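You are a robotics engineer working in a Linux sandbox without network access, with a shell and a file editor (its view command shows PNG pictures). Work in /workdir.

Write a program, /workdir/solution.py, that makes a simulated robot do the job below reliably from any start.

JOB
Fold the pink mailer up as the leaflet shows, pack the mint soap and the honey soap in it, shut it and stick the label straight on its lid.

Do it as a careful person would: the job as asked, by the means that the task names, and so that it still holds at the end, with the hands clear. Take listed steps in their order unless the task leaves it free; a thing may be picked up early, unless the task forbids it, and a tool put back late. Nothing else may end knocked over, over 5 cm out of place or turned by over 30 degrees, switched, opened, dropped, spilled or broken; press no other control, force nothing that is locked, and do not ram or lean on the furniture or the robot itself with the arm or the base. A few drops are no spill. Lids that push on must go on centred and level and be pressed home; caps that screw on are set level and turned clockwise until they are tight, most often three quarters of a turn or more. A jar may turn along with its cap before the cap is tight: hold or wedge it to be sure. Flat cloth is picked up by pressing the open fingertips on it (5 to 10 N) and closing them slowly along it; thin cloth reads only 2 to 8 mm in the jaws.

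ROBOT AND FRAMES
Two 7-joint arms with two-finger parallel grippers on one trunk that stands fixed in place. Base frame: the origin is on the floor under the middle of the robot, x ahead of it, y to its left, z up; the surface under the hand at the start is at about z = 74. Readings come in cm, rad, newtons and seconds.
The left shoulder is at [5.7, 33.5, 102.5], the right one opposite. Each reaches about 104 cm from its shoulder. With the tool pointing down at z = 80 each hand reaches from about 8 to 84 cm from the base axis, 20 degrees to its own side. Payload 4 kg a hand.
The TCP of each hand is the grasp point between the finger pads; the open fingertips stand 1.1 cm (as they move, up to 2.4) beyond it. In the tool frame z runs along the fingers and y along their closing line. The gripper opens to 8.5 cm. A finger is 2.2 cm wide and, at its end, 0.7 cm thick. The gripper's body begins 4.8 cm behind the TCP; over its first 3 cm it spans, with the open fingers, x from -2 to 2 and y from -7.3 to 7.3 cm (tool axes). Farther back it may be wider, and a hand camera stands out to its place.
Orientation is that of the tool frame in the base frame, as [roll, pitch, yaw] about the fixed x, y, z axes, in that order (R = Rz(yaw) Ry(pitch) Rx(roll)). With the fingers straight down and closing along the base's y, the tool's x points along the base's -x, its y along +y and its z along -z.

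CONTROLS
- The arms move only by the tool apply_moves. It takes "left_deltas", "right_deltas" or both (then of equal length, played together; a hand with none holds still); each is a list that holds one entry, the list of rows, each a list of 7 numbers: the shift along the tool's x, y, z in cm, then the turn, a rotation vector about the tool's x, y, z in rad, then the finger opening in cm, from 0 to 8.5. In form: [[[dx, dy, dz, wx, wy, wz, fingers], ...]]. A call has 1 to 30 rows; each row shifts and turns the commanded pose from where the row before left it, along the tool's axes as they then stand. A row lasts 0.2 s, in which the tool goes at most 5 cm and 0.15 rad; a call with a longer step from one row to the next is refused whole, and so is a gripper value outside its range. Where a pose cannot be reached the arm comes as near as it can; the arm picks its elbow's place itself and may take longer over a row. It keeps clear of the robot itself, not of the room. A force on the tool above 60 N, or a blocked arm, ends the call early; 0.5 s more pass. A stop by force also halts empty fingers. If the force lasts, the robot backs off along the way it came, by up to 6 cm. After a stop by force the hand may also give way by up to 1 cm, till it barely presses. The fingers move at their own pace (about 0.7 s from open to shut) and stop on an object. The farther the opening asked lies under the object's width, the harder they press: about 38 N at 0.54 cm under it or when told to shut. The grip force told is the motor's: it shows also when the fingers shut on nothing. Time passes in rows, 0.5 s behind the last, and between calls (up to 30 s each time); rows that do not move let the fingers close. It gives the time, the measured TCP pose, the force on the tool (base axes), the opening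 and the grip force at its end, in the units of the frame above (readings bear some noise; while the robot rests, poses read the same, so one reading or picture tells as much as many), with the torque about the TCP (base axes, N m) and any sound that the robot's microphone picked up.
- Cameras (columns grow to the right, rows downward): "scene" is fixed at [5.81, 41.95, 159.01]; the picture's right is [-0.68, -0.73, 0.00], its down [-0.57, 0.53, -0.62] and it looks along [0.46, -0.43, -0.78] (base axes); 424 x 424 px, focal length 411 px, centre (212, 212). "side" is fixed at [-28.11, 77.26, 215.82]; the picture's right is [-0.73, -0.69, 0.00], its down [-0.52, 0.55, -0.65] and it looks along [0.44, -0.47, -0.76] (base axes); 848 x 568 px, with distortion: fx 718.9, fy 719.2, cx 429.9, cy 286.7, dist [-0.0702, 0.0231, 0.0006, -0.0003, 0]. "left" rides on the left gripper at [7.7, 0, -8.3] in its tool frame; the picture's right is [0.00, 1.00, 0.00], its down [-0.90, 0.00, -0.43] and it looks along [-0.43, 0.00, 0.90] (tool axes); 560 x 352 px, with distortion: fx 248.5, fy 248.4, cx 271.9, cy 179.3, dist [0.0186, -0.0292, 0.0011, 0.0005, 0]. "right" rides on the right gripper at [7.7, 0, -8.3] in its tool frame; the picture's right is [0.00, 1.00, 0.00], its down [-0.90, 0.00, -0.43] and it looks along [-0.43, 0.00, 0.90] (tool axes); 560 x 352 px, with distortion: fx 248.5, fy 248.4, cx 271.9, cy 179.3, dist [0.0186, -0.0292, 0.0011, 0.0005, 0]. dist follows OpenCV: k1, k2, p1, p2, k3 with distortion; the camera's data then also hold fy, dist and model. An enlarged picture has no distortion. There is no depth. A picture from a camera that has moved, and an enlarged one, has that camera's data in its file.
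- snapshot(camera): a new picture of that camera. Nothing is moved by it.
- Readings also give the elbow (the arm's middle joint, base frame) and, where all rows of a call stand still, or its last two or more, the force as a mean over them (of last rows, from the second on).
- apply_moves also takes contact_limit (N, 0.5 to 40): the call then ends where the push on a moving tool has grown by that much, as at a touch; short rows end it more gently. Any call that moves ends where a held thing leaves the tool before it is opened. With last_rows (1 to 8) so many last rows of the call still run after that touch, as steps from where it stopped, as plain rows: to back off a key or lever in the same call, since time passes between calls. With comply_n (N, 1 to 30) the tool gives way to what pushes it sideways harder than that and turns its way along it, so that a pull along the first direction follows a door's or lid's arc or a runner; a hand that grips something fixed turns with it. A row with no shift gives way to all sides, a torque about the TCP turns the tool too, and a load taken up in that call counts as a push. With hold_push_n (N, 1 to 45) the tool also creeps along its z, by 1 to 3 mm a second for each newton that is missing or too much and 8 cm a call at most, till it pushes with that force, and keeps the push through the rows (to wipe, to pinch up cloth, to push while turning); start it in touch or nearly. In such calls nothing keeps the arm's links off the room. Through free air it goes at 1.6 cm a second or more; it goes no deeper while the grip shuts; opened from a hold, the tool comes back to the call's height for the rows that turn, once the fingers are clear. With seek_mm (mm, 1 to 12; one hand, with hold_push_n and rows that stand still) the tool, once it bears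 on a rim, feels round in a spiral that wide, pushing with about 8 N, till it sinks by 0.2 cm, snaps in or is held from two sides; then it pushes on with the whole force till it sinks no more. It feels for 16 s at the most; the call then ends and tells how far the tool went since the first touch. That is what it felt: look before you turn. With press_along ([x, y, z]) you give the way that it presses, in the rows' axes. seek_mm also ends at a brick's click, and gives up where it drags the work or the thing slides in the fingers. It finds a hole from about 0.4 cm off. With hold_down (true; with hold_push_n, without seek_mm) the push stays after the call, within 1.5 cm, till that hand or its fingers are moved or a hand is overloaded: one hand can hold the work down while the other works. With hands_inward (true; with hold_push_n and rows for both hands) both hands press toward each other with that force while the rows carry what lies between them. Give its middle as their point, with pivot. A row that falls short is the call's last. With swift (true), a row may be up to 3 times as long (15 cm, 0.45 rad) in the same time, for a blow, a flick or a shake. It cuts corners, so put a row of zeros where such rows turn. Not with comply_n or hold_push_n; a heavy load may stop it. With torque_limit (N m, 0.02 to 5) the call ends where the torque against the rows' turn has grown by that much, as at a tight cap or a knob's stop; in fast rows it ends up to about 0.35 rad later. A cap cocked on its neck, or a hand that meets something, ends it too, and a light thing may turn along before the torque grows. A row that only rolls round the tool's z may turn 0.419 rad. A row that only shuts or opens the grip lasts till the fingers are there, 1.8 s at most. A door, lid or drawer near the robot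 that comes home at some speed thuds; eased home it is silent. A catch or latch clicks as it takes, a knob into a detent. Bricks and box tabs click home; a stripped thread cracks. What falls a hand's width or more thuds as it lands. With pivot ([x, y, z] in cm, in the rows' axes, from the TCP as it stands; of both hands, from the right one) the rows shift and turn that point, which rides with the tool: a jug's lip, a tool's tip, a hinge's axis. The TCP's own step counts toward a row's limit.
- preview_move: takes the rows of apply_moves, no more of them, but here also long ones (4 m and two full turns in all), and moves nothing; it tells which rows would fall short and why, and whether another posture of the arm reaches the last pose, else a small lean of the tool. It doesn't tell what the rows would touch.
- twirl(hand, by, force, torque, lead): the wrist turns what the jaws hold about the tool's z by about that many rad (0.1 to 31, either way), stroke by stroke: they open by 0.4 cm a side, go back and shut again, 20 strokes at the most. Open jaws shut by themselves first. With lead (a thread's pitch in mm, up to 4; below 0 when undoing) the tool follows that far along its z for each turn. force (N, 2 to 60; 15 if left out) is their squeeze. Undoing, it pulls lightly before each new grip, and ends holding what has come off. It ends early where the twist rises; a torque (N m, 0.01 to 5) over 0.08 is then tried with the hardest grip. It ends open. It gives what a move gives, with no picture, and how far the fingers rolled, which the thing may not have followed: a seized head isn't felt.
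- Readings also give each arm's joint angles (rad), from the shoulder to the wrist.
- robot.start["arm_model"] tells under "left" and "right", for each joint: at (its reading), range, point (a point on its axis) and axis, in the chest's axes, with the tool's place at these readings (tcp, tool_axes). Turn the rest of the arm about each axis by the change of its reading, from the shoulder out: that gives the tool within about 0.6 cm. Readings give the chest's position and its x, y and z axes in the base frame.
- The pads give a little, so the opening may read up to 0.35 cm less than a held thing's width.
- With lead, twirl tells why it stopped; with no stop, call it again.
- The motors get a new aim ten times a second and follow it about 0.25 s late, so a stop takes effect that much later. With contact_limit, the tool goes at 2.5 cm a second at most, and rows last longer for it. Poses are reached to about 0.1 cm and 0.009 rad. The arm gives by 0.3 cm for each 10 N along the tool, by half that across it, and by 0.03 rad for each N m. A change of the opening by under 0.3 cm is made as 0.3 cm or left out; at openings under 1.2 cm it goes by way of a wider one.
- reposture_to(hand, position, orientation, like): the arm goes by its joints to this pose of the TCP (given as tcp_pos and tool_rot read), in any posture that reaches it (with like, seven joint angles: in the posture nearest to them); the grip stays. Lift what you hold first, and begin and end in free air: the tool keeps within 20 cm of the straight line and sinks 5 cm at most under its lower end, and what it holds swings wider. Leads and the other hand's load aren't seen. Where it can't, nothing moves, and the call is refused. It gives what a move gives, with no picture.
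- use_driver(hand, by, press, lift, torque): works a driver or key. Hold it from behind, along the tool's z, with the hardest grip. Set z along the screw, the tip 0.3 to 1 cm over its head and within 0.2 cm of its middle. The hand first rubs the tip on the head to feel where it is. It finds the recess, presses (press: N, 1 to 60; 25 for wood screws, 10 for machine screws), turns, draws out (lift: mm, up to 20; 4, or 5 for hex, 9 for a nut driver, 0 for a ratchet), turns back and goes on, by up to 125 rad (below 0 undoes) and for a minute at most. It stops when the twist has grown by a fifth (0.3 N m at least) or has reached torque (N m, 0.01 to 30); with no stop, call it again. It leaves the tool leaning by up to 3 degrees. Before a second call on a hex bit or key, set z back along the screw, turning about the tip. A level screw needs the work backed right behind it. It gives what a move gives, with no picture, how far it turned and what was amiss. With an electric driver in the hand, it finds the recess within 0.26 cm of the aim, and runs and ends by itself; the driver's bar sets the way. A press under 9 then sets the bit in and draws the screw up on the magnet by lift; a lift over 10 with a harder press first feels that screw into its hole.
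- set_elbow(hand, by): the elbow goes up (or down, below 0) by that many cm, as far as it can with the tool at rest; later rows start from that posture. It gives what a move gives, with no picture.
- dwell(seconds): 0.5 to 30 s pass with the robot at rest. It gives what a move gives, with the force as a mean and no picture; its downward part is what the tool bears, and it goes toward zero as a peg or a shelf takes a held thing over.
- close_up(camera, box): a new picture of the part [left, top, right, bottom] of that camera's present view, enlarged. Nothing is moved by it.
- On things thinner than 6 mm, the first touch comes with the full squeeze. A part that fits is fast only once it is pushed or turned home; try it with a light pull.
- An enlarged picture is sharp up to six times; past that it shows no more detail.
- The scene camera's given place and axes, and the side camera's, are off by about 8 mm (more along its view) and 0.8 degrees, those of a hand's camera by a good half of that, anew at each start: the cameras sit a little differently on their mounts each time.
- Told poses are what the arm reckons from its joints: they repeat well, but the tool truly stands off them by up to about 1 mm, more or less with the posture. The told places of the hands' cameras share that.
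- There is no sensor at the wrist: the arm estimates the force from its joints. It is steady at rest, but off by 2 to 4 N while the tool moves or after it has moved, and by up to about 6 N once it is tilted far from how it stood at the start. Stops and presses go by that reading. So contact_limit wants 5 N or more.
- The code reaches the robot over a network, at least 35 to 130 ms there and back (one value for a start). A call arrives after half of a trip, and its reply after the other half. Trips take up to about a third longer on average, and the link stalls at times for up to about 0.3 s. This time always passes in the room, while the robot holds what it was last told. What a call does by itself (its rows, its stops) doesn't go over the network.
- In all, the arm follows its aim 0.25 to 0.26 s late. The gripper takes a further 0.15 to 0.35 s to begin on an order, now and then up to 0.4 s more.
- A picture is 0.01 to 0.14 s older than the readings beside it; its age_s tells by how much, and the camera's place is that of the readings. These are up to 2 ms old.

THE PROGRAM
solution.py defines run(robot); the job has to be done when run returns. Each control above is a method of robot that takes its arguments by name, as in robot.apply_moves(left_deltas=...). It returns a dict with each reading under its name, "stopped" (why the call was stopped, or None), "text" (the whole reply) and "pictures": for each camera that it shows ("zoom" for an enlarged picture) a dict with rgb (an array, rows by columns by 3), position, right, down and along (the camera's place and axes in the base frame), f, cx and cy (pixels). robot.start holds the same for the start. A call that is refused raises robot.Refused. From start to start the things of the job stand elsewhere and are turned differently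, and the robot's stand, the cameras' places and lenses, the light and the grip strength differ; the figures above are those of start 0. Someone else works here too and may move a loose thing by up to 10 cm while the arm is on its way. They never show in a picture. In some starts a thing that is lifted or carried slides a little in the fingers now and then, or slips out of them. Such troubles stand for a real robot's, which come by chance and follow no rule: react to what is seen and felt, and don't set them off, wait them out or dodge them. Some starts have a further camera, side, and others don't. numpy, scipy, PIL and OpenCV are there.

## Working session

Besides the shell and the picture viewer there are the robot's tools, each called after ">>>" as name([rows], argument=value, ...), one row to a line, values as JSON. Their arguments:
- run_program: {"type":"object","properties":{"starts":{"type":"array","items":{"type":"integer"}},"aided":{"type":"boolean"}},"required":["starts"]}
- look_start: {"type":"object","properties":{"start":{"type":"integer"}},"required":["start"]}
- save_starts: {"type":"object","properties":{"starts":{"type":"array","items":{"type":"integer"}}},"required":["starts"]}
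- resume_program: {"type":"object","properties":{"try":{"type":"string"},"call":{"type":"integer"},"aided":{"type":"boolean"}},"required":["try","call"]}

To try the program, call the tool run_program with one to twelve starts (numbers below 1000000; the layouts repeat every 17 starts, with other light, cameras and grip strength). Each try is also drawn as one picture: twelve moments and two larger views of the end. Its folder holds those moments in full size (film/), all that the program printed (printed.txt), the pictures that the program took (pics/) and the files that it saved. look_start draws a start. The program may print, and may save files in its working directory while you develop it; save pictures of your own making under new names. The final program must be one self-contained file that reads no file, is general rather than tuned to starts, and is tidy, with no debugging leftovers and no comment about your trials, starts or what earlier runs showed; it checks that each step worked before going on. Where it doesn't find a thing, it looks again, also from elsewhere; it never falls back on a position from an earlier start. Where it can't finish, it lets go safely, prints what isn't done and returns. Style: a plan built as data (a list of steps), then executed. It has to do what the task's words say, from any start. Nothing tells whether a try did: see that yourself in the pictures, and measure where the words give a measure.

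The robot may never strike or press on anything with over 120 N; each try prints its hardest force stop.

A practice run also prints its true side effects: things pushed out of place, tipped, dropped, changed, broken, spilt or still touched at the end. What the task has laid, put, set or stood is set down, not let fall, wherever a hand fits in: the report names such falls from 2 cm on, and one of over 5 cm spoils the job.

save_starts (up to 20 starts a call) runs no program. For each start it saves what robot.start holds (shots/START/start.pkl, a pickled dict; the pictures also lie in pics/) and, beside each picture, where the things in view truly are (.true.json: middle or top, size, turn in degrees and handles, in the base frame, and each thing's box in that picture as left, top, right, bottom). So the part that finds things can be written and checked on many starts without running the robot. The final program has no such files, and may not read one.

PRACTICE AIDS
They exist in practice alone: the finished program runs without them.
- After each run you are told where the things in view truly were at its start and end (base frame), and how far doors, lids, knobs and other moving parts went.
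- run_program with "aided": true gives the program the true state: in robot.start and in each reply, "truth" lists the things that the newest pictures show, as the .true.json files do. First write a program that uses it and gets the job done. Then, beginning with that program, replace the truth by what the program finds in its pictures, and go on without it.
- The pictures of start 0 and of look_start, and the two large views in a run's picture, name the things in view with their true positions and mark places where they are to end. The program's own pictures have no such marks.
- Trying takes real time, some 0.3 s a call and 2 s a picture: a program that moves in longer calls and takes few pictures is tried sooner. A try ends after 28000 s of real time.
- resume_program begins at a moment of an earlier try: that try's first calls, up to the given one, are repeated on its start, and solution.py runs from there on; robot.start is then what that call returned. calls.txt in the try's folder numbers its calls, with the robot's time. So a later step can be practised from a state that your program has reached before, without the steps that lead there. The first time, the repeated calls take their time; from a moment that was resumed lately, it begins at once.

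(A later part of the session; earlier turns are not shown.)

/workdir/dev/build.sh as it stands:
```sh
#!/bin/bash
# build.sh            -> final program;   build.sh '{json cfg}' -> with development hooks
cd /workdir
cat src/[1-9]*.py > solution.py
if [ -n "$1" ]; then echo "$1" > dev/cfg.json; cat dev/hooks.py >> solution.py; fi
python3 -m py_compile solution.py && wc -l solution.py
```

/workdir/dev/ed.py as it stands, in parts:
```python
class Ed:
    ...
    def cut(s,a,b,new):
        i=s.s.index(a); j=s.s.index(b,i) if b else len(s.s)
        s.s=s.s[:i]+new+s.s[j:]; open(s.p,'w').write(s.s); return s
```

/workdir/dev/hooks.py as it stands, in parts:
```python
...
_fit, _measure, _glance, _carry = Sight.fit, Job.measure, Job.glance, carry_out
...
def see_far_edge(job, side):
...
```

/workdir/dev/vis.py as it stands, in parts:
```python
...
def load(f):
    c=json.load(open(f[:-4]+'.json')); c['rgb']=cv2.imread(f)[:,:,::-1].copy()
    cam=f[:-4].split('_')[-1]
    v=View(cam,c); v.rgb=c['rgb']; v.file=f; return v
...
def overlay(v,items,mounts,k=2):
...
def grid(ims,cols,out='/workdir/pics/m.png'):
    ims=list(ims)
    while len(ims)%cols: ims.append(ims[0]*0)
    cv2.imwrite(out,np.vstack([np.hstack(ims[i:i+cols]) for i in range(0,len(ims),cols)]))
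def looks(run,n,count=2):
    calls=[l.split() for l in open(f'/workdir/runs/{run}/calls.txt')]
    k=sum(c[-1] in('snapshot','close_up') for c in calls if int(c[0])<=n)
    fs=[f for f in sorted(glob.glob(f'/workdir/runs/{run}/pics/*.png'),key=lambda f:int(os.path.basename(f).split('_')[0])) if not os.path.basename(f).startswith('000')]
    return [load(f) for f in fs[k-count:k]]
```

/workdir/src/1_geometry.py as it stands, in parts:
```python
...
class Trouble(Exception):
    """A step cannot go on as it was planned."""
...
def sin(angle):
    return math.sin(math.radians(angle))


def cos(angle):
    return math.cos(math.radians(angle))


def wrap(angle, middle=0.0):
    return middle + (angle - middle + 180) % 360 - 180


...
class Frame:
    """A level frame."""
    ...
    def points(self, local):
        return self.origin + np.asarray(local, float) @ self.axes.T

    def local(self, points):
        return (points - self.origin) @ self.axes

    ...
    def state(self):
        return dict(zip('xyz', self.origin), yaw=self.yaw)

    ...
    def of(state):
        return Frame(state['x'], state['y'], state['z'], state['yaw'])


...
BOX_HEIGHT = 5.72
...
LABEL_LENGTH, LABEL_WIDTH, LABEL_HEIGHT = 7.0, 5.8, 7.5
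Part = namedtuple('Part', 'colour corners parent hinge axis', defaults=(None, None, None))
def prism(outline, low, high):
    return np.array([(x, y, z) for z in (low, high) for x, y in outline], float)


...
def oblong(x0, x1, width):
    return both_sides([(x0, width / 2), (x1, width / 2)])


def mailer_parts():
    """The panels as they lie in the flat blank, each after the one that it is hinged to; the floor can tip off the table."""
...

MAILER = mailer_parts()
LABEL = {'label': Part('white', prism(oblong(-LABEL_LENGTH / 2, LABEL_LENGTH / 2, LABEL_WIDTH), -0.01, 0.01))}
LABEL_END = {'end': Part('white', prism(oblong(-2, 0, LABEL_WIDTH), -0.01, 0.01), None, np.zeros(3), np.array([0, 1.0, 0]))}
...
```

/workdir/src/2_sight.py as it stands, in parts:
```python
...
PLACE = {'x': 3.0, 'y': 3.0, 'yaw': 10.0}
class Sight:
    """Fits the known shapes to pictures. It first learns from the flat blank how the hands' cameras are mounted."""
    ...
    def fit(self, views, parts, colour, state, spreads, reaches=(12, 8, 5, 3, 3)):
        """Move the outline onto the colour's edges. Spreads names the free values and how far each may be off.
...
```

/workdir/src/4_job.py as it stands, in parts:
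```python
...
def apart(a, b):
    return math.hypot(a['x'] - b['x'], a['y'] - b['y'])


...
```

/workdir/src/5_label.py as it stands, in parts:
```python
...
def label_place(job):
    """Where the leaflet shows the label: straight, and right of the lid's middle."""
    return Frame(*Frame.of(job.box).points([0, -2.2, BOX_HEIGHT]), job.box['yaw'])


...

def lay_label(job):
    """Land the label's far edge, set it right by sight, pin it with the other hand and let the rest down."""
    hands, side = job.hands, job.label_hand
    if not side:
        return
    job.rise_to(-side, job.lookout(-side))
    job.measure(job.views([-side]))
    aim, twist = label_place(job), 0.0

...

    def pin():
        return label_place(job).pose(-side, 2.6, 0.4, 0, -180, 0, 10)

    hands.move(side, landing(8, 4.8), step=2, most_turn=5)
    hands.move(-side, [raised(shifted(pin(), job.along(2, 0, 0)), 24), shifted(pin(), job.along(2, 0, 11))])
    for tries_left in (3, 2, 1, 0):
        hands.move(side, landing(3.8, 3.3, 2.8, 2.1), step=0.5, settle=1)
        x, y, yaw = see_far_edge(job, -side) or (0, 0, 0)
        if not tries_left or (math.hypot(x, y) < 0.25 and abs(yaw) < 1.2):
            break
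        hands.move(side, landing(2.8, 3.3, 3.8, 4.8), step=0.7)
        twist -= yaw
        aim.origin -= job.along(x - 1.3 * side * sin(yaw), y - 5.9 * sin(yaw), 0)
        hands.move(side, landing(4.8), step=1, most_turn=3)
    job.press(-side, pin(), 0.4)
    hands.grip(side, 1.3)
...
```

```bash
cd /workdir; cat dev/vis.py dev/hooks.py dev/sum.sh dev/ed.py; ls runs | tail -20; ls runs/053_start39 | head -50
```

```text
import json,glob,sys,time,os
src=''.join(open(f).read() for f in sorted(glob.glob('/workdir/src/[1-9]*.py')))
exec(compile(src,'main','exec'))
np.set_printoptions(precision=2, suppress=True, linewidth=200)
def load(f):
    c=json.load(open(f[:-4]+'.json')); c['rgb']=cv2.imread(f)[:,:,::-1].copy()
    cam=f[:-4].split('_')[-1]
    v=View(cam,c); v.rgb=c['rgb']; v.file=f; return v
def views_of(run,lo=1,hi=9999):
    return [load(f) for f in sorted(glob.glob(run+'/pics/*.png'),key=lambda f:int(os.path.basename(f).split('_')[0])) if lo<=int(os.path.basename(f).split('_')[0])<=hi and ('left' in f or 'right' in f)]
def truth(s):
    T={}
    for f in glob.glob(f'/workdir/shots/{s%17}/pics/*.true.json'):
        for t in json.load(open(f))['things']: T[t['name']]=t
    return T
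def overlay(v,items,mounts,k=2):
    im=cv2.resize(v.rgb[...,::-1],None,fx=k,fy=k,interpolation=cv2.INTER_CUBIC)
    for parts,colour,state in items:
        solids=corners(parts,state); w,n=v.outline(solids,mounts)
        if not len(w): continue
        p=v.project(w@np.vstack(solids),mounts); g,c,kn=v.edges(colour,p,n,3)
        for q,gg,cc,kk in zip(p,g,c,kn):
            col=(0,255,0) if cc>.3 and abs(gg)<1 else (0,255,255) if cc>.3 and abs(gg)<2 else (0,0,255) if kk else (255,0,0)
            cv2.circle(im,tuple(((q+.5)*k-.5).round().astype(int)),1,col,-1)
    return im
def grid(ims,cols,out='/workdir/pics/m.png'):
    ims=list(ims)
    while len(ims)%cols: ims.append(ims[0]*0)
    cv2.imwrite(out,np.vstack([np.hstack(ims[i:i+cols]) for i in range(0,len(ims),cols)]))
def looks(run,n,count=2):
    calls=[l.split() for l in open(f'/workdir/runs/{run}/calls.txt')]
    k=sum(c[-1] in('snapshot','close_up') for c in calls if int(c[0])<=n)
    fs=[f for f in sorted(glob.glob(f'/workdir/runs/{run}/pics/*.png'),key=lambda f:int(os.path.basename(f).split('_')[0])) if not os.path.basename(f).startswith('000')]
    return [load(f) for f in fs[k-count:k]]


# ================================================================ development hooks
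import pickle, json, os, time, traceback
np.set_printoptions(precision=1, suppress=True, linewidth=220)
CFG = json.load(open('/workdir/dev/cfg.json'))
TRUE_NAME = {'front wall': 'front', 'back wall': 'back', 'lid': 'lid', 'tuck flap': 'tuck'}
for _n in ('left', 'right'):
    TRUE_NAME.update({f'{_n} front ear': f'{_n} front ear', f'{_n} back ear': f'{_n} back ear', f'{_n} outer wall': f'{_n} outer',
                      f'{_n} wall top': f'{_n} top', f'{_n} inner wall': f'{_n} inner', f'{_n} lid wing': f'{_n} wing'})
short = lambda n: ''.join(w[0] for w in n.split()) if ' ' in n else n[0].upper()


class Spy:
    def __init__(s, robot):
        s.r = robot; s.calls = 0; s.T = {}; s.Refused = robot.Refused; s.start = robot.start; s.time = 0; s.job = None; s.pic = 0; s.peak = 0

    def __getattr__(s, name):
        def call(**kw):
            s.calls += 1
            out = getattr(s.r, name)(**kw)
            s.time = out.get('time', s.time)
            if name in ('snapshot', 'close_up'): s.pic = s.calls
            for t in out.get('truth', []): s.T[t['name']] = dict(t, when=s.calls)
            if name in ('apply_moves', 'reposture_to') and STEP[0] >= 17 and s.job.label_hand: print('      joints', np.array(out[NAME[s.job.label_hand] + '_joint angles']), file=LOG)
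            if name == 'apply_moves' and s.job and s.job.box:
                F = Frame.of(s.job.box); f = [np.array(out[h + '_wrist_force']) @ F.axes for h in ('left', 'right')]
                s.peak = max(s.peak, *map(np.linalg.norm, f))
                extra = [l[:170] for l in out['text'].split('\n') if l.strip() and not l.startswith(('time', 'left_', 'right_', 'chest', 'left joints', 'right joints'))]
                where = [f'{fr.name}:{fr.lineno}' for fr in traceback.extract_stack() if fr.name not in ('call', 'move', 'run', 'carry_out', '_carry', '<module>', '_run_code', '_run_module_as_main')]
                line = f'    {s.calls} t{s.time:.0f} {where[-1] if where else ""} ' + ' '.join(h[0] + str(v.round().astype(int)) + 'g%.2f' % out[h + '_grip_width'] for h, v in zip(('left', 'right'), f)) + ' ' + s.angles(s.calls) + ' ' + ' '.join(extra)
                print(line, file=LOG, flush=True)
                if any('heard' not in e for e in extra): print(line[:60], extra)
            return out
        return call

    def true_box(s, since):
        out = {TRUE_NAME[n[12:]]: t['now'] for n, t in s.T.items() if n[12:] in TRUE_NAME and t['when'] >= since and 'now' in t}
        t = s.T.get('pink mailer')
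        if t and t['when'] >= since: out.update(x=t['centre'][0], y=t['centre'][1], yaw=wrap(t['yaw'] + 90), tilt=t['tilt'])
        return out

    def angles(s, since):
        T = s.true_box(since)
        out = ' '.join('%s%.0f' % (short(k), v) for k, v in sorted(T.items()) if k not in ('x', 'y', 'yaw', 'tilt') and abs(v) > 0.6)
        if 'x' in T: out += ' box%s %.0f/%s' % (Frame.of(s.job.box).local(np.array([T['x'], T['y'], 74]))[:2], wrap(T['yaw'] - s.job.box['yaw']), T['tilt'])
        return out


def say(*a):
    if str(a[0]).startswith(('FAILED', 'DONE')): print(*a)
    print(*a, file=LOG, flush=True)


_fit, _measure, _glance, _carry = Sight.fit, Job.measure, Job.glance, carry_out
def fit(self, *a, **k):
    self.last = _fit(self, *a, **k)
    return self.last
Sight.fit = fit


def measure(job, views, hinges=()):
    spy = job.robot; before = dict(job.box)
    try: _measure(job, views, hinges)
    finally:
        T = spy.true_box(spy.calls - len(views) + 1); B = job.box
        pickle.dump(dict(before=before, after=B, truth=T, hinges=hinges, n=len(views), mounts=job.sight.mounts), open(f'look_{spy.calls:03d}.pkl', 'wb'))
        err = '' if 'x' not in T else 'err %.2f %.2f %.1f' % (B['x'] - T['x'], B['y'] - T['y'], wrap(B['yaw'] - T['yaw']))
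        say(f'  look@{spy.calls} ({B["x"]:.1f} {B["y"]:.1f} {B["yaw"]:.1f}) ag {job.sight.last[1]:.2f}', err,
            ' '.join('%s%.0f/%s' % (short(k), B.get(k, 0), '%.0f' % T[k] if k in T else '?') for k in MAILER if k in B or abs(T.get(k, 0)) > 2))
    if CFG.get('truth'): job.box.update({k: v for k, v in T.items() if k in job.box})
Job.measure = measure


def glance(job):
    try: _glance(job)
    finally:
        st, ag = job.sight.last
        print(f'  glance@{job.robot.calls} ag {ag:.2f} d {apart(st, job.box):.2f} {st["yaw"] - job.box["yaw"]:.1f}', file=LOG, flush=True)
Job.glance = glance


_edge, _lies, _choose = see_far_edge, label_is_laid, choose_label_hand
def true_label(job):
    t = job.robot.T.get('label'); b = job.robot.T.get('pink mailer')
    if not t or not b: return ''
    F = Frame(*b['centre'][:2], 74, b['yaw'] + 90)
    return 'true label %s yaw %.1f tilt %s' % (F.local(np.array(t['centre'])), wrap(t['yaw'] + 90 - F.yaw), t['tilt'])
def see_far_edge(job, side):
    out = _edge(job, side); say('  edge@%d %.2f %.2f %.1f ag %.2f end %.0f' % (job.robot.calls, *(out or (9, 9, 99)), job.sight.last[1], job.sight.last[0]['end']), true_label(job)); return out
def label_is_laid(job):
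    out = _lies(job)
    if not job.label_hand: say('  label', Frame.of(job.box).local(Frame.of(job.label).origin), 'yaw %.1f ag %.2f' % (wrap(job.label['yaw'] - job.box['yaw']), job.sight.last[1]), true_label(job))
    return out
def choose_label_hand(job):
    out = _choose(job); say('  hand', out); return out
PLAN = [s._replace(check=label_is_laid) if s.check is _lies else s for s in PLAN]


_move, _packed = Hands.move, soap_is_packed
STEP = [0]
def move(self, side, way, other=None, *a, **k):
    if STEP[0] in CFG.get('fine', []) and other is None and np.ndim(way) == 2:
        for q in way: _move(self, side, q, None, *a, **k)
    else: _move(self, side, way, other, *a, **k)
if CFG.get('fine'): Hands.move = move
def soap_is_packed(job, soap):
    out = _packed(job, soap); t = job.robot.T.get(soap + ' soap')
    if out: say('  packed', job.packed[soap], t and Frame.of(job.box).local(np.array(t['centre'])))
    return out
PLAN = [s._replace(check=soap_is_packed) if s.check is _packed else s for s in PLAN]


def run(robot):
    global LOG
    LOG = open('log.txt', 'w')
    spy, first = Spy(robot), 0
    if CFG.get('resume'):
        folder, first = CFG['resume']
        job, spy.calls = pickle.load(open(f'/workdir/runs/{folder}/step_{first}.pkl', 'rb'))
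        first = CFG.get('first', first)
        job = thaw(job); vars(job).setdefault('latched', set()); vars(job).setdefault('packed', {}); job.robot = job.hands.robot = spy
    else:
        job = Job(spy)
    spy.job = job
    for index, step in list(enumerate(PLAN))[first:CFG.get('last', 99) + 1]:
        pickle.dump((freeze(job), spy.calls), open(f'step_{index}.pkl', 'wb'))
        say(f'STEP {index} call {spy.calls} t{spy.time:.0f} {step.text}'); spy.peak = 0; STEP[0] = index
        ok = carry_out(job, step)
        if index == 0 and ok: say('  edges', job.table.near_edge, job.table.far_edge, 'places', round(job.blank_place['x'], 1), round(job.box_place['x'], 1), round(job.box_place['y'], 1))
        print('  peak %.0f' % spy.peak, file=LOG)
        if not ok:
            say('FAILED', step.text); job.let_go(); return
    pickle.dump((freeze(job), spy.calls), open(f'step_{index + 1}.pkl', 'wb'))
    say(f'DONE call {spy.calls} t{spy.time:.0f}')


def freeze(o):
    if type(o) in (Job, Hands, Sight, Table, Arm): return ('obj', type(o).__name__, {k: freeze(v) for k, v in vars(o).items() if k not in ('robot', 'last')})
    if isinstance(o, dict): return {k: freeze(v) for k, v in o.items() if k != 'pictures'}
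    return o


def thaw(o):
    if isinstance(o, tuple) and len(o) == 3 and o[0] == 'obj':
        new = object.__new__(globals()[o[1]]); vars(new).update({k: thaw(v) for k, v in o[2].items()}); return new
    if isinstance(o, dict): return {k: thaw(v) for k, v in o.items()}
    return o
#!/bin/bash
# sum.sh RUNPREFIX : summary of hooked runs
for d in /workdir/runs/$1*; do echo "== $(basename $d): peaks $(grep 'peak' $d/log.txt | awk '{printf "%s ", $2}')"
echo "   min glance $(grep glance@ $d/log.txt | awk '{print $3}' | sort -n | head -2 | tr '\n' ' ') max d $(grep glance@ $d/log.txt | awk '{print $5}' | sort -n | tail -2| tr '\n' ' ') min look $(grep look@ $d/log.txt | sed 's/.* ag //' | awk '{print $1}' | sort -n | head -2| tr '\n' ' ') straighten $(grep -c straighten $d/log.txt)"
grep '^  packed\|^  edge\|^  hand' $d/log.txt | cut -c1-120; grep '^  label' $d/log.txt | tail -1; done
class Ed:
    def __init__(s,name):
        import glob
        s.p=name if '/' in name else glob.glob(f'/workdir/src/{name}*.py')[0]; s.s=open(s.p).read()
    def __call__(s,a,b):
        assert s.s.count(a)==1,(s.s.count(a),a)
        s.s=s.s.replace(a,b); open(s.p,'w').write(s.s); return s
    def cut(s,a,b,new):
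        i=s.s.index(a); j=s.s.index(b,i) if b else len(s.s)
        s.s=s.s[:i]+new+s.s[j:]; open(s.p,'w').write(s.s); return s
047_start2
047_start3
047_start4
047_start5
048_start15
048_start2
049_start1
049_start2
050_start2
051_start0
051_start1
051_start11
051_start3
052_start12
052_start37
052_start38
052_start39
052_start40
052_start41
053_start39
calls.txt
film
film.png
log.txt
look_385.pkl
look_400.pkl
look_424.pkl
look_445.pkl
look_466.pkl
look_487.pkl
look_508.pkl
pics
printed.txt
solution.py
step_16.pkl
step_17.pkl
step_18.pkl
step_19.pkl
```

```bash
cd /workdir; grep -v '^    ' runs/053_start39/log.txt | cut -c1-200; head -3 runs/053_start39/calls.txt; grep -n snapshot runs/053_start39/calls.txt | tail -22; ls runs/053_start39/pics | tr '\n' ' '; grep 'edge@' runs/05[12]*/log.txt | cut -c1-150
```

```text
STEP 16 call 370 t0 shut the lid
  glance@375 ag 0.94 d 0.06 -0.1
  look@385 (50.8 9.5 0.5) ag 1.00 err 0.02 0.07 0.5 F90/? B90/? L88/? T90/? lfe90/? lbe90/89 lo90/90 lt90/89 li90/90 lw81/89 rfe90/? rbe90/89 ro90/90 rt90/88 ri90/91 rw88/89
  peak 7
STEP 17 call 385 t722 take the label
  hand (1, 64)
  peak 3
STEP 18 call 398 t752 lay the label straight on the lid
  look@400 (50.9 9.5 0.3) ag 0.99 err 0.08 0.12 0.3 F90/89 B90/91 L88/91 T90/88 lfe90/89 lbe90/? lo90/90 lt90/89 li90/90 lw81/89 rfe90/? rbe90/? ro90/? rt90/88 ri90/? rw88/89
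  edge@404 0.27 -0.09 -6.8 ag 0.60 end 17 true label [ 0.3 -2.2  7.2] yaw -5.0 tilt 19
  edge@408 -0.02 -0.07 -2.0 ag 0.60 end 16 true label [ 0.1 -2.5  7.2] yaw 1.0 tilt 20
  edge@412 -0.02 -0.06 -0.4 ag 0.60 end 15 true label [ 0.  -2.6  7.2] yaw 2.0 tilt 20
  look@424 (50.8 9.6 0.5) ag 1.00 err 0.05 0.07 0.5 F90/? B89/? L85/? T88/? lfe90/? lbe90/89 lo90/90 lt90/89 li90/90 lw81/89 rfe90/? rbe90/89 ro90/90 rt90/88 ri90/91 rw88/89
  label [-0.3 -2.6  5.7] yaw 7.0 ag 1.00 true label [-0.3 -2.6  5.7] yaw 7.0 tilt 3
  peak 10
STEP 19 call 426 t792 press the label on
  glance@431 ag 0.91 d 0.04 -0.2
  look@445 (50.9 9.5 0.5) ag 1.00 err 0.09 0.04 0.5 F90/? B89/? L84/? T88/? lfe90/? lbe90/89 lo90/90 lt90/89 li90/90 lw81/89 rfe90/? rbe90/89 ro90/90 rt90/88 ri90/91 rw88/89
  label [-0.3 -2.6  5.7] yaw 6.6 ag 1.00 true label [-0.3 -2.6  5.6] yaw 7.0 tilt 3
  glance@452 ag 0.91 d 0.02 -0.1
  look@466 (50.9 9.5 0.6) ag 1.00 err 0.06 0.04 0.6 F90/? B89/? L85/? T88/? lfe90/? lbe90/89 lo90/90 lt90/89 li90/90 lw81/89 rfe90/? rbe90/89 ro90/90 rt90/88 ri90/91 rw88/89
  label [-0.3 -2.6  5.7] yaw 6.7 ag 1.00 true label [-0.3 -2.6  5.6] yaw 7.0 tilt 3
  glance@473 ag 0.91 d 0.04 -0.1
  look@487 (50.9 9.5 0.6) ag 1.00 err 0.07 0.05 -0.4 F90/? B89/? L85/? T88/? lfe90/? lbe90/89 lo90/90 lt90/89 li90/90 lw81/89 rfe90/? rbe90/89 ro90/90 rt90/88 ri90/91 rw88/89
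  label [-0.3 -2.6  5.7] yaw 6.7 ag 1.00 true label [-0.3 -2.6  5.6] yaw 6.0 tilt 3
  glance@494 ag 0.90 d 0.06 -0.2
  look@508 (50.9 9.5 0.6) ag 1.00 err 0.10 0.04 -0.4 F90/? B89/? L84/? T88/? lfe90/? lbe90/89 lo90/90 lt90/89 li90/90 lw80/89 rfe90/? rbe90/89 ro90/90 rt90/88 ri90/91 rw87/89
  label [-0.3 -2.6  5.7] yaw 6.6 ag 1.00 true label [-0.3 -2.7  5.6] yaw 6.0 tilt 3
  peak 5
FAILED press the label on
1 16.9 s reposture_to
2 19.1 s reposture_to
3 20.3 s apply_moves
444:444 832.9 s snapshot
445:445 833.0 s snapshot
446:446 833.1 s snapshot
447:447 833.2 s snapshot
451:451 839.9 s snapshot
452:452 840.0 s snapshot
465:465 874.7 s snapshot
466:466 874.8 s snapshot
467:467 874.9 s snapshot
468:468 875.0 s snapshot
472:472 881.5 s snapshot
473:473 881.6 s snapshot
486:486 916.2 s snapshot
487:487 916.2 s snapshot
488:488 916.4 s snapshot
489:489 916.5 s snapshot
493:493 923.4 s snapshot
494:494 923.5 s snapshot
507:507 957.7 s snapshot
508:508 957.8 s snapshot
509:509 957.9 s snapshot
510:510 958.0 s snapshot
416_right.json 416_right.png 421_left.json 421_left.png 422_right.json 422_right.png 431_left.json 431_left.png 432_right.json 432_right.png 434_right.json 434_right.png 439_right.json 439_right.png 446_right.json 446_right.png 448_right.json 448_right.png 452_right.json 452_right.png 456_right.json 456_right.png 460_right.json 460_right.png 472_left.json 472_left.png 473_right.json 473_right.png 474_left.json 474_left.png 475_right.json 475_right.png 479_left.json 479_left.png 480_right.json 480_right.png 494_left.json 494_left.png 495_right.json 495_right.png 496_left.json 496_left.png 497_right.json 497_right.png 501_left.json 501_left.png 502_right.json 502_right.png 516_left.json 516_left.png 517_right.json 517_right.png 518_left.json 518_left.png 519_right.json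 519_right.png 523_left.json 523_left.png 524_right.json 524_right.png 538_left.json 538_left.png 539_right.json 539_right.png 540_left.json 540_left.png 541_right.json 541_right.png 545_left.json 545_left.png 546_right.json 546_right.png 559_left.json 559_left.png 560_right.json 560_right.png 561_left.json 561_left.png 562_right.json 562_right.png runs/051_start0/log.txt:  edge@446 0.17 0.27 1.4 ag 0.60 end 16 true label [ 0.3 -2.1  7.2] yaw 1.0 tilt 19
runs/051_start0/log.txt:  edge@450 0.02 -0.04 -0.2 ag 0.60 end 17 true label [ 0.1 -2.4  7.2] yaw 0.0 tilt 19
runs/051_start1/log.txt:  edge@398 0.08 0.18 -1.9 ag 0.60 end 16 true label [ 0.4 -2.1  7.2] yaw -1.0 tilt 20
runs/051_start1/log.txt:  edge@402 -0.00 0.01 0.4 ag 0.60 end 16 true label [ 0.3 -2.4  7.2] yaw 1.0 tilt 19
runs/051_start11/log.txt:  edge@418 -2.33 0.03 4.4 ag 0.37 end 17 true label [ 0.7 -2.3  7.1] yaw 0.0 tilt 18
runs/051_start11/log.txt:  edge@433 0.36 -0.05 -0.1 ag 0.60 end 13 true label [ 0.6 -2.3  7.1] yaw 0.0 tilt 18
runs/051_start11/log.txt:  edge@437 0.02 -0.08 0.3 ag 0.60 end 13 true label [ 0.3 -2.4  7.1] yaw 1.0 tilt 18
runs/052_start12/log.txt:  edge@480 1.39 -3.01 -0.2 ag 0.49 end 14 true label [ 0.3 -2.3  7.1] yaw -2.0 tilt 18
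runs/052_start12/log.txt:  edge@495 1.25 -3.00 -0.0 ag 0.49 end 14 true label [ 0.4 -2.3  7.1] yaw 0.0 tilt 18
runs/052_start12/log.txt:  edge@510 1.27 -3.00 -0.4 ag 0.49 end 14 true label [ 0.3 -2.3  7.2] yaw 0.0 tilt 19
runs/052_start37/log.txt:  edge@437 0.24 -0.27 -12.5 ag 0.57 end 18 true label [ 0.3 -2.3  7.2] yaw -10.0 tilt 21
runs/052_start37/log.txt:  edge@441 0.09 0.01 0.0 ag 0.57 end 17 true label [ 0.1 -2.7  7.2] yaw 3.0 tilt 21
runs/052_start38/log.txt:  edge@452 0.27 0.08 -1.3 ag 0.60 end 16 true label [ 0.4 -2.2  7.2] yaw 0.0 tilt 19
runs/052_start38/log.txt:  edge@456 -0.03 0.02 0.5 ag 0.60 end 16 true label [ 0.2 -2.4  7.2] yaw 1.0 tilt 19
runs/052_start40/log.txt:  edge@417 0.11 0.12 -0.5 ag 0.60 end 17 true label [ 0.3 -2.2  7.2] yaw -1.0 tilt 19
runs/052_start41/log.txt:  edge@387 -0.01 0.24 -2.2 ag 0.60 end 17 true label [ 0.1 -2.   7.2] yaw -1.0 tilt 19
runs/052_start41/log.txt:  edge@391 0.02 0.03 0.3 ag 0.60 end 18 true label [ 0.2 -2.4  7.2] yaw 1.0 tilt 19
```

```bash
cd /workdir; python3 - <<'E'
s=open('dev/vis.py').read()
s=s.replace("""    k=sum(c[-1] in('snapshot','close_up') for c in calls if int(c[0])<=n)
""","""    k=sum(c[-1] in('snapshot','close_up') for c in calls if int(c[0])<=n)
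    total=sum(c[-1] in('snapshot','close_up') for c in calls)
""").replace("    return [load(f) for f in fs[k-count:k]]","    k-=total-len(fs)\n    return [load(f) for f in fs[k-count:k]]")
open('dev/vis.py','w').write(s)
E
sed -i "s/^data=\[/data=[('053_start39',408,None),('052_start12',495,None),('052_start12',510,None),('051_start11',418,None),/" dev/t12.py
time python3 dev/t12.py
```

```text
053_start39 408 None cam [-3.1 -2.3 21.6] | L5 [-0.01 -0.04] yaw 2.3 roll 7 end 14 rest 9 ag 0.83 | L7 [-0.02 -0.01] yaw 3.7 roll 9 end 13 rest 8 ag 0.86 
052_start12 495 None cam [-3.1 -2.2 21.6] | L5 [0.85 0.11] yaw 0.7 roll 0 end 7 rest 4 ag 0.72 | L7 [0.84 0.09] yaw 0.3 roll 0 end 7 rest 2 ag 0.65 
052_start12 510 None cam [-3.2 -2.2 21.5] | L5 [0.94 0.13] yaw 1.3 roll -0 end 7 rest 4 ag 0.69 | L7 [0.95 0.06] yaw -0.4 roll -2 end 8 rest 5 ag 0.64 
051_start11 418 None cam [-3.   2.  21.6] | L5 [ 0.37 -0.03] yaw 0.6 roll 1 end 14 rest 11 ag 0.78 | L7 [ 0.37 -0.03] yaw 0.5 roll 2 end 14 rest 14 ag 0.84 
052_start37 437 None cam [-3.  -2.  21.6] | L5 [ 0.24 -0.19] yaw -5.5 roll 11 end 12 rest 3 ag 0.83 | L7 [ 0.24 -0.2 ] yaw -5.2 roll 12 end 14 rest 3 ag 0.85 
052_start37 441 5.8 cam [-3.  -2.  21.6] | L5 [0.08 0.04] yaw 5.7 roll 8 end 13 rest 5 ag 0.83 | L7 [0.08 0.07] yaw 6.6 roll 10 end 14 rest 4 ag 0.83 
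053_start39 404 None cam [-3.1 -2.3 21.6] | L5 [ 0.27 -0.06] yaw -3.3 roll 6 end 14 rest 8 ag 0.82 | L7 [ 0.27 -0.05] yaw -2.7 roll 7 end 14 rest 8 ag 0.86 
053_start39 412 7.0 cam [-3.1 -2.3 21.6] | L5 [-0.02 -0.04] yaw 4.0 roll 8 end 14 rest 9 ag 0.82 | L7 [-0.02 -0.01] yaw 5.2 roll 10 end 13 rest 8 ag 0.86 
051_start0 450 -0.2 cam [-3.2 -2.2 21.6] | L5 [ 0.02 -0.04] yaw 0.8 roll 2 end 15 rest 8 ag 0.76 | L7 [ 0.02 -0.04] yaw 0.7 roll 2 end 15 rest 8 ag 0.86 
051_start1 402 0.7 cam [-3.2 -2.1 21.6] | L5 [0.   0.02] yaw 1.8 roll 2 end 15 rest 7 ag 0.75 | L7 [0.   0.02] yaw 1.5 roll 2 end 15 rest 8 ag 0.86 
051_start11 437 0.2 cam [-3.1  2.1 21.6] | L5 [ 0.02 -0.06] yaw 0.5 roll 0 end 13 rest 10 ag 0.78 | L7 [ 0.02 -0.07] yaw 0.4 roll 1 end 14 rest 13 ag 0.84 
052_start38 456 -0.2 cam [-3.2 -2.3 21.5] | L5 [-0.03  0.03] yaw 1.1 roll 1 end 13 rest 5 ag 0.84 | L7 [-0.03  0.03] yaw 0.8 roll 0 end 15 rest 8 ag 0.86 
052_start40 417 -1.1 cam [-3.2 -2.1 21.6] | L5 [0.12 0.13] yaw 0.6 roll 2 end 16 rest 8 ag 0.79 | L7 [0.11 0.14] yaw 0.5 roll 2 end 16 rest 7 ag 0.88 
052_start41 391 0.9 cam [-3.1 -1.9 21.6] | L5 [0.02 0.04] yaw 2.0 roll 3 end 18 rest 8 ag 0.78 | L7 [0.02 0.04] yaw 2.1 roll 3 end 16 rest 5 ag 0.86 
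052_start12 480 None cam [-3.  -2.3 21.6] | L5 [1.15 0.12] yaw 0.1 roll -3 end 10 rest 6 ag 0.60 | L7 [1.15 0.1 ] yaw -0.8 roll -4 end 10 rest 5 ag 0.60 
real	0m1.458s
user	0m1.621s
sys	0m0.036s
```

View /workdir/pics/m.png

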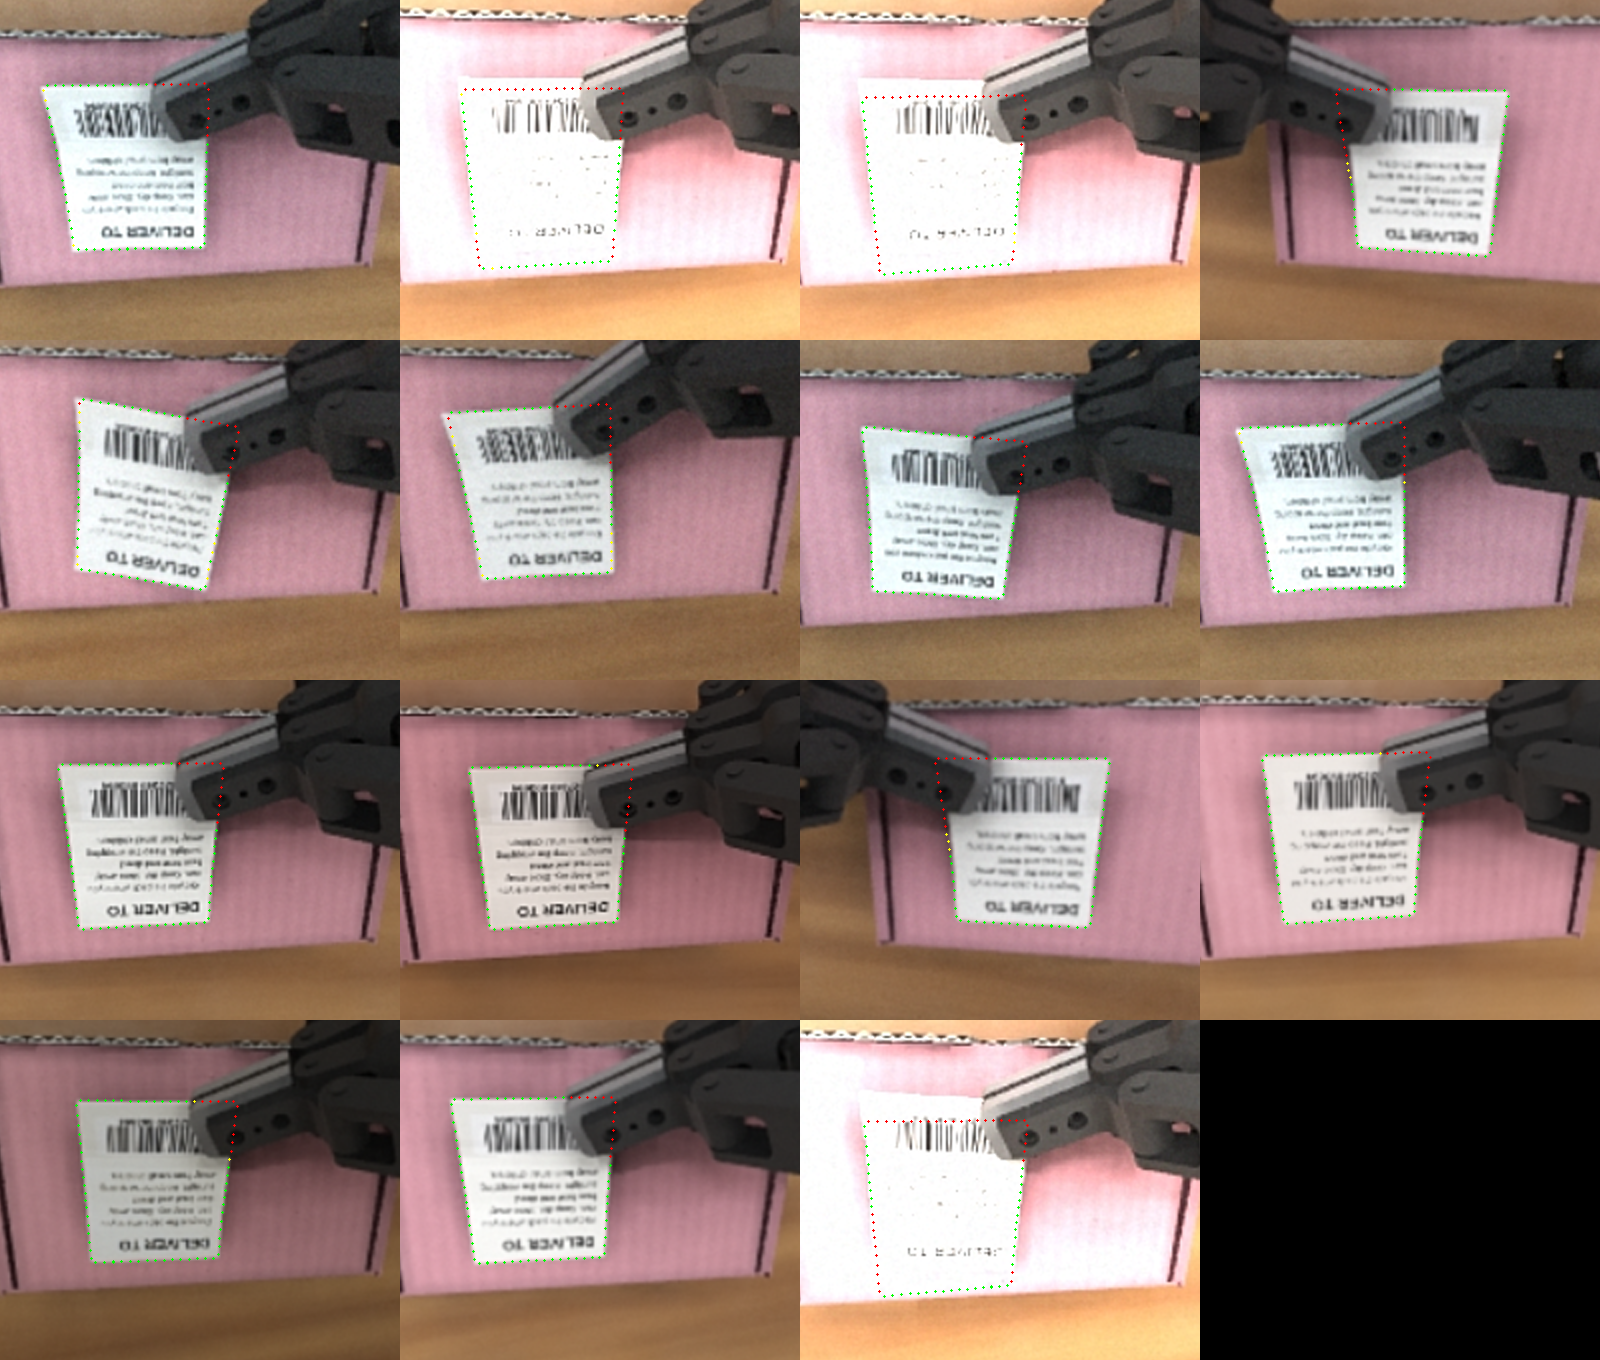

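```bash
cd /workdir; cat > dev/t13.py <<'E'
exec(open('/workdir/dev/vis.py').read())
import pickle
def strip(a,b): return prism(oblong(a,b,LABEL_WIDTH),-.01,.01)
Y=np.array([0,1.,0])
M={'roll':Part('white',strip(-.02,0),None,np.zeros(3),np.array([cos(20),0,-sin(20)])),
   'end':Part('white',strip(-2.5,0),'roll',np.zeros(3),Y),'rest':Part('white',strip(-7,-2.5),'end',np.array([-2.5,0,0]),Y)}
data=[('053_start39',408,None),('052_start12',495,None),('052_start12',510,None),('051_start11',418,None),('052_start37',437,None),('052_start37',441,5.8),('053_start39',404,None),('053_start39',412,7.0),('051_start0',450,-.2),('051_start1',402,.7),('051_start11',437,.2),('052_start38',456,-.2),('052_start40',417,-1.1),('052_start41',391,.9),('052_start12',480,None)]
ims=[]
for run,n,final in data:
    fs=sorted(f for f in glob.glob(f'/workdir/runs/{run}/look_*.pkl') if int(f[-7:-4])<n); D=pickle.load(open(fs[-1],'rb'))
    v=looks(run,n,1)[0]; S=Sight(); S.mounts=D['mounts']
    box,_=S.fit([v],MAILER,'pink',D['after'],PLACE)
    place=Frame(*Frame.of(box).points([0,-2.2,BOX_HEIGHT]),box['yaw'])
    fits=[]
    t=time.time()
    for x,y,yaw in [(x,y,0) for x in (2.5,3.5,4.5) for y in (-1,0,1)]+[(3.5,0,-15),(3.5,0,15)]:
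        g=dict(Frame(*place.points([x,y,0]),place.yaw+yaw).state(),end=15.,rest=8.)
        fits.append(S.fit([v],M,'white',g,{**PLACE,'end':4.,'rest':4.,'roll':10.},(12,8,5,3,3)))
    print(run,n,final,'%.2fs'%(time.time()-t),np.array([f[1] for f in fits]),end=' ')
    e,ag=max(fits,key=lambda f:f[1])
    print(place.local(Frame.of(e).origin)[:2]-[3.5,0],'yaw %.1f roll %.0f end %.0f rest %.0f ag %.2f'%(wrap(e['yaw']-place.yaw),e['roll'],e['end'],e['rest'],ag))
    ims.append(overlay(v,[(M,'white',e)],S.mounts)[40:380,360:760])
    if '12' in run: ims.append(cv2.cvtColor(cv2.resize((v.maps['white'][0]*255).astype(np.uint8),None,fx=2,fy=2),cv2.COLOR_GRAY2BGR)[40:380,360:760]); W=globals().setdefault('W',[]); W+=ims[-2:]
grid(W,2)
E
python3 dev/t13.py
```

```text
053_start39 408 None 0.10s [0.86 0.67 0.86 0.86 0.86 0.65 0.66 0.67 0.59 0.51 0.86] [-0.01 -0.02] yaw 3.6 roll 9 end 13 rest 8 ag 0.86
052_start12 495 None 0.11s [0.38 0.4  0.41 0.63 0.65 0.65 0.54 0.65 0.6  0.5  0.19] [0.86 0.08] yaw -0.2 roll -1 end 9 rest 5 ag 0.65
052_start12 510 None 0.10s [0.31 0.3  0.3  0.61 0.64 0.63 0.62 0.65 0.64 0.64 0.64] [ 0.96 -0.09] yaw -1.9 roll -5 end 22 rest 16 ag 0.65
051_start11 418 None 0.10s [0.29 0.32 0.29 0.84 0.84 0.51 0.84 0.84 0.75 0.45 0.84] [ 0.37 -0.03] yaw 0.5 roll 2 end 14 rest 14 ag 0.84
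052_start37 437 None 0.09s [0.5  0.85 0.64 0.52 0.85 0.85 0.49 0.85 0.85 0.85 0.49] [ 0.24 -0.21] yaw -5.5 roll 12 end 14 rest 3 ag 0.85
052_start37 441 5.8 0.10s [0.71 0.71 0.67 0.83 0.83 0.8  0.62 0.68 0.7  0.5  0.84] [0.08 0.08] yaw 6.9 roll 11 end 14 rest 4 ag 0.84
053_start39 404 None 0.09s [0.69 0.71 0.84 0.48 0.86 0.86 0.45 0.86 0.86 0.86 0.46] [ 0.27 -0.05] yaw -2.7 roll 7 end 14 rest 8 ag 0.86
053_start39 412 7.0 0.10s [0.86 0.67 0.86 0.86 0.86 0.8  0.62 0.67 0.68 0.49 0.86] [-0.02 -0.02] yaw 5.0 roll 9 end 13 rest 8 ag 0.86
051_start0 450 -0.2 0.09s [0.71 0.65 0.78 0.86 0.86 0.86 0.7  0.67 0.65 0.86 0.49] [ 0.02 -0.04] yaw 0.7 roll 2 end 15 rest 8 ag 0.86
051_start1 402 0.7 0.10s [0.64 0.86 0.86 0.86 0.86 0.86 0.88 0.86 0.62 0.86 0.48] [0.   0.01] yaw 1.5 roll 2 end 15 rest 8 ag 0.88
051_start11 437 0.2 0.09s [0.71 0.84 0.69 0.84 0.84 0.48 0.84 0.84 0.77 0.48 0.52] [ 0.02 -0.07] yaw 0.3 roll 1 end 14 rest 14 ag 0.84
052_start38 456 -0.2 0.10s [0.8  0.86 0.49 0.86 0.86 0.86 0.69 0.72 0.69 0.49 0.5 ] [-0.03  0.03] yaw 0.8 roll 0 end 15 rest 8 ag 0.86
052_start40 417 -1.1 0.10s [0.73 0.88 0.88 0.53 0.88 0.88 0.52 0.88 0.88 0.88 0.53] [0.11 0.14] yaw 0.5 roll 2 end 16 rest 7 ag 0.88
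052_start41 391 0.9 0.10s [0.86 0.86 0.86 0.86 0.86 0.86 0.63 0.66 0.69 0.86 0.46] [0.02 0.05] yaw 2.1 roll 3 end 17 rest 6 ag 0.86
052_start12 480 None 0.10s [0.16 0.31 0.31 0.6  0.6  0.6  0.59 0.57 0.6  0.6  0.19] [1.16 0.08] yaw -1.0 roll -4 end 11 rest 5 ag 0.60
```

View /workdir/pics/m.png

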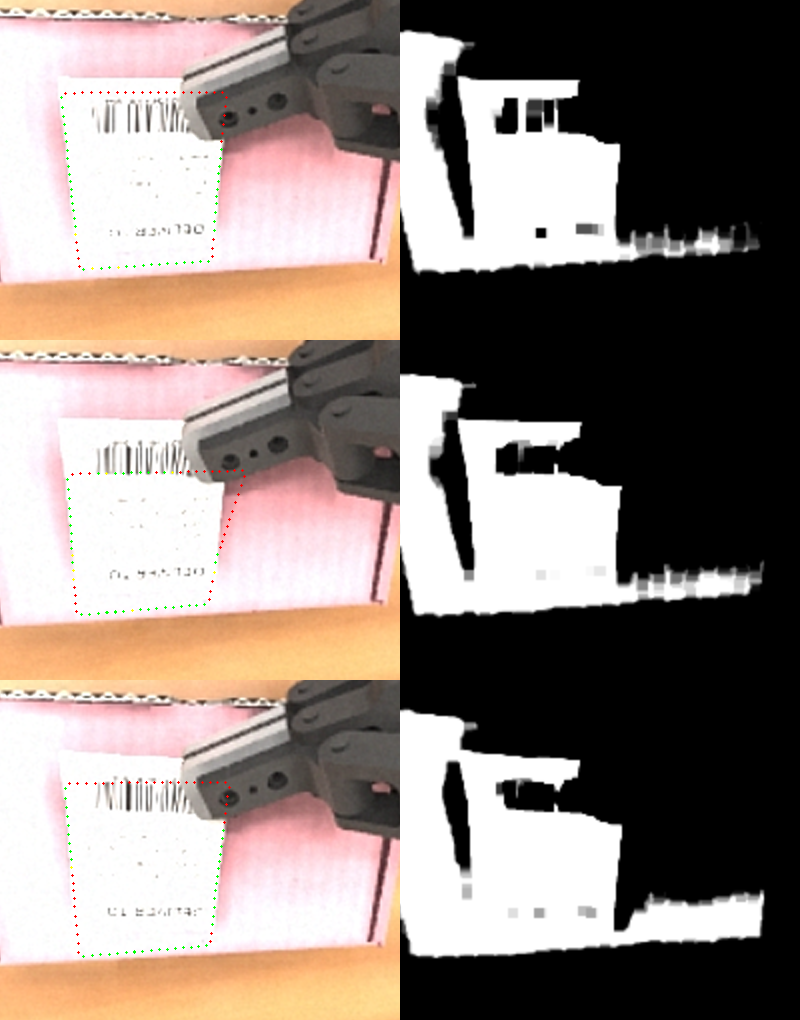

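```bash
cd /workdir; python3 - <<'E'
import sys; sys.path.insert(0,'dev')
from ed import Ed
g=Ed('1')
g.cut("LABEL = {'label'","STAND =","""LABEL = {'label': label_strip(-LABEL_LENGTH / 2, LABEL_LENGTH / 2)}
HELD_LABEL = {'roll': label_strip(-0.02, 0, None, np.zeros(3), np.array([cos(20), 0, -sin(20)])),
              'slope': label_strip(-2.5, 0, 'roll', np.zeros(3), np.array([0, 1.0, 0])),
              'bend': label_strip(-LABEL_LENGTH, -2.5, 'slope', np.array([-2.5, 0, 0]), np.array([0, 1.0, 0]))}
""")
g("MAILER = mailer_parts()\n","""def label_strip(x0, x1, *joint):
    return Part('white', prism(oblong(x0, x1, LABEL_WIDTH), -0.01, 0.01), *joint)


MAILER = mailer_parts()
""")
l=Ed('5')
l.cut("def see_far_edge","def lay_label",'''def see_held_label(job, side):
    """How far the held label's landed far edge lies off its place, along X and Y, and its turn; None if that is unclear."""
    views = job.views([side])
    box, _ = job.sight.fit(views, MAILER, 'pink', job.box, PLACE)
    if apart(box, job.box) > 0.6:
        raise Trouble('the mailer has moved')
    job.box = box
    place, spreads = label_place(job), {**PLACE, 'roll': 10.0, 'slope': 4.0, 'bend': 4.0}
    guesses = [dict(Frame(*place.points([LABEL_LENGTH / 2 + x, y, 0]), place.yaw + yaw).state(), slope=15.0, bend=8.0)
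               for x in (-1, 0, 1) for y in (-1, 0, 1) for yaw in (-12, 0, 12)]
    edge, agreement = max((job.sight.fit(views, HELD_LABEL, 'white', guess, spreads) for guess in guesses), key=lambda fit: fit[1])
    x, y, _ = place.local(Frame.of(edge).origin)
    return (x - LABEL_LENGTH / 2, y, wrap(edge['yaw'] - place.yaw)) if agreement > 0.73 else None


''')
l("see_far_edge(job, -side)","see_held_label(job, -side)")
h=Ed('/workdir/dev/hooks.py')
h.s=h.s.replace('see_far_edge','see_held_label').replace("ag %.2f end %.0f' % (job.robot.calls, *(out or (9, 9, 99)), job.sight.last[1], job.sight.last[0]['end'])","ag %.2f roll %.0f' % (job.robot.calls, *(out or (9, 9, 99)), BEST[0][1], BEST[0][0]['roll'])")
h("    out = _edge(job, side);","    BEST[0] = ({'roll': 0}, 0); out = _edge(job, side);")
h("    self.last = _fit(self, *a, **k)\n","    self.last = _fit(self, *a, **k)\n    if a[1] is HELD_LABEL and self.last[1] > BEST[0][1]: BEST[0] = self.last\n")
h("_fit, _measure, _glance","BEST = [None]\n_fit, _measure, _glance")
E
grep -n "LABEL_END\|BARE_LID" src/*; dev/build.sh '{"resume":["052_start37",18]}'
```

```text
1639 solution.py
```

>>> resume_program(try="052_start37", call=431, aided=true)

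```text
start 37: the program ran to its end; ended at 921 s after 45 calls; force stops 0; side effects: none; picture: runs/054_start37/film.png
truly, at the start (base frame, cm): pink mailer middle [35.6, 8.3, 74.1], turned -41.0 degrees; mint soap middle [30.8, 36.6, 75.0], turned 166.0 degrees; pink mailer inside top [35.8, 8.6, 74.2], turned -41.0 degrees; honey soap middle [41.8, 44.0, 75.0], turned -176.0 degrees; label middle [30.9, -18.1, 81.5], turned -124.0 degrees; pink mailer right front ear middle [38.9, -4.6, 74.1], turned to -0.0 degrees (shut 90.0, open 0.0); pink mailer right outer wall middle [44.5, 0.5, 74.1], turned to -0.0 degrees (shut 90.0, open 0.0); pink mailer front wall middle [30.5, 2.5, 74.1], turned to 0.0 degrees (shut 90.0, open 0.0); pink mailer right wall top middle [46.8, -1.5, 74.1], turned to -0.0 degrees (shut 90.0, open 0.0); pink mailer right inner wall middle [49.0, -3.5, 74.1], turned to -0.0 degrees (shut 90.0, open 0.0); pink mailer right back ear middle [48.8, 6.8, 74.1], turned to 0.0 degrees (shut 90.0, open 0.0); pink mailer back wall middle [40.6, 14.1, 74.1], turned to -0.0 degrees (shut 90.0, open 0.0); label stand middle [33.8, -20.1, 77.7], turned -124.0 degrees; pink mailer left front ear middle [22.3, 9.8, 74.1], turned to -0.0 degrees (shut 90.0, open 0.0); pink mailer left outer wall middle [26.6, 16.1, 74.1], turned to -0.0 degrees (shut 90.0, open 0.0); pink mailer right lid wing middle [53.4, 13.1, 74.1], turned to 0.0 degrees (shut 90.0, open 0.0)
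truly, at the end (base frame, cm): pink mailer middle [47.0, 15.6, 74.1], turned -95.0 degrees; mint soap middle [47.8, 19.5, 75.2], turned -7.0 degrees; pink mailer inside top [47.4, 15.5, 74.2], turned -95.0 degrees; honey soap middle [47.4, 17.6, 77.2], turned -5.0 degrees; label middle [46.6, 13.5, 79.6], turned -95.0 degrees; pink mailer left wall top middle [47.8, 24.4, 79.7], turned to 89.0 degrees (shut 90.0, open 0.0); pink mailer right wall top middle [46.2, 6.7, 79.7], turned to 88.2 degrees (shut 90.0, open 0.0); mailer leaflet middle [71.4, -4.7, 87.3], turned -100.0 degrees; pink mailer left outer wall middle [47.8, 24.6, 76.9], turned to 89.5 degrees (shut 90.0, open 0.0); pink mailer left lid wing middle [47.8, 23.8, 77.4], turned to 89.0 degrees (shut 90.0, open 0.0); pink mailer right back ear middle [48.9, 6.5, 76.7], turned to 89.4 degrees (shut 90.0, open 0.0); pink mailer left inner wall middle [47.8, 24.1, 77.0], turned to 90.3 degrees (shut 90.0, open 0.0); pink mailer right outer wall middle [46.2, 6.5, 76.9], turned to 89.5 degrees (shut 90.0, open 0.0); pink mailer right lid wing middle [46.3, 7.3, 77.4], turned to 89.0 degrees (shut 90.0, open 0.0); pink mailer left back ear middle [50.5, 24.2, 76.7], turned to 89.4 degrees (shut 90.0, open 0.0); pink mailer right inner wall middle [46.2, 7.0, 77.0], turned to 91.1 degrees (shut 90.0, open 0.0)
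truly, parts that move: pink mailer right front ear turns from 90 (shut) to 0 (open) degrees: -0 at the start, -6.5 to 159.6 on the way, 89.4 at the end; pink mailer right outer wall turns from 90 (shut) to 0 (open) degrees: -0 at the start, -0 to 90.4 on the way, 89.5 at the end; pink mailer front wall turns from 90 (shut) to 0 (open) degrees: 0 at the start, 0 to 140.9 on the way, 89.4 at the end; pink mailer right wall top turns from 90 (shut) to 0 (open) degrees: -0 at the start, -0 to 103.3 on the way, 88.2 at the end; pink mailer right inner wall turns from 90 (shut) to 0 (open) degrees: -0 at the start, -0 to 106 on the way, 91.1 at the end; pink mailer right back ear turns from 90 (shut) to 0 (open) degrees: 0 at the start, -22.9 to 157.2 on the way, 89.4 at the end; pink mailer back wall turns from 90 (shut) to 0 (open) degrees: -0 at the start, -0 to 150.2 on the way, 91 at the end; pink mailer left front ear turns from 90 (shut) to 0 (open) degrees: -0 at the start, -6.5 to 161.3 on the way, 89.4 at the end
DONE call 476 t920
```

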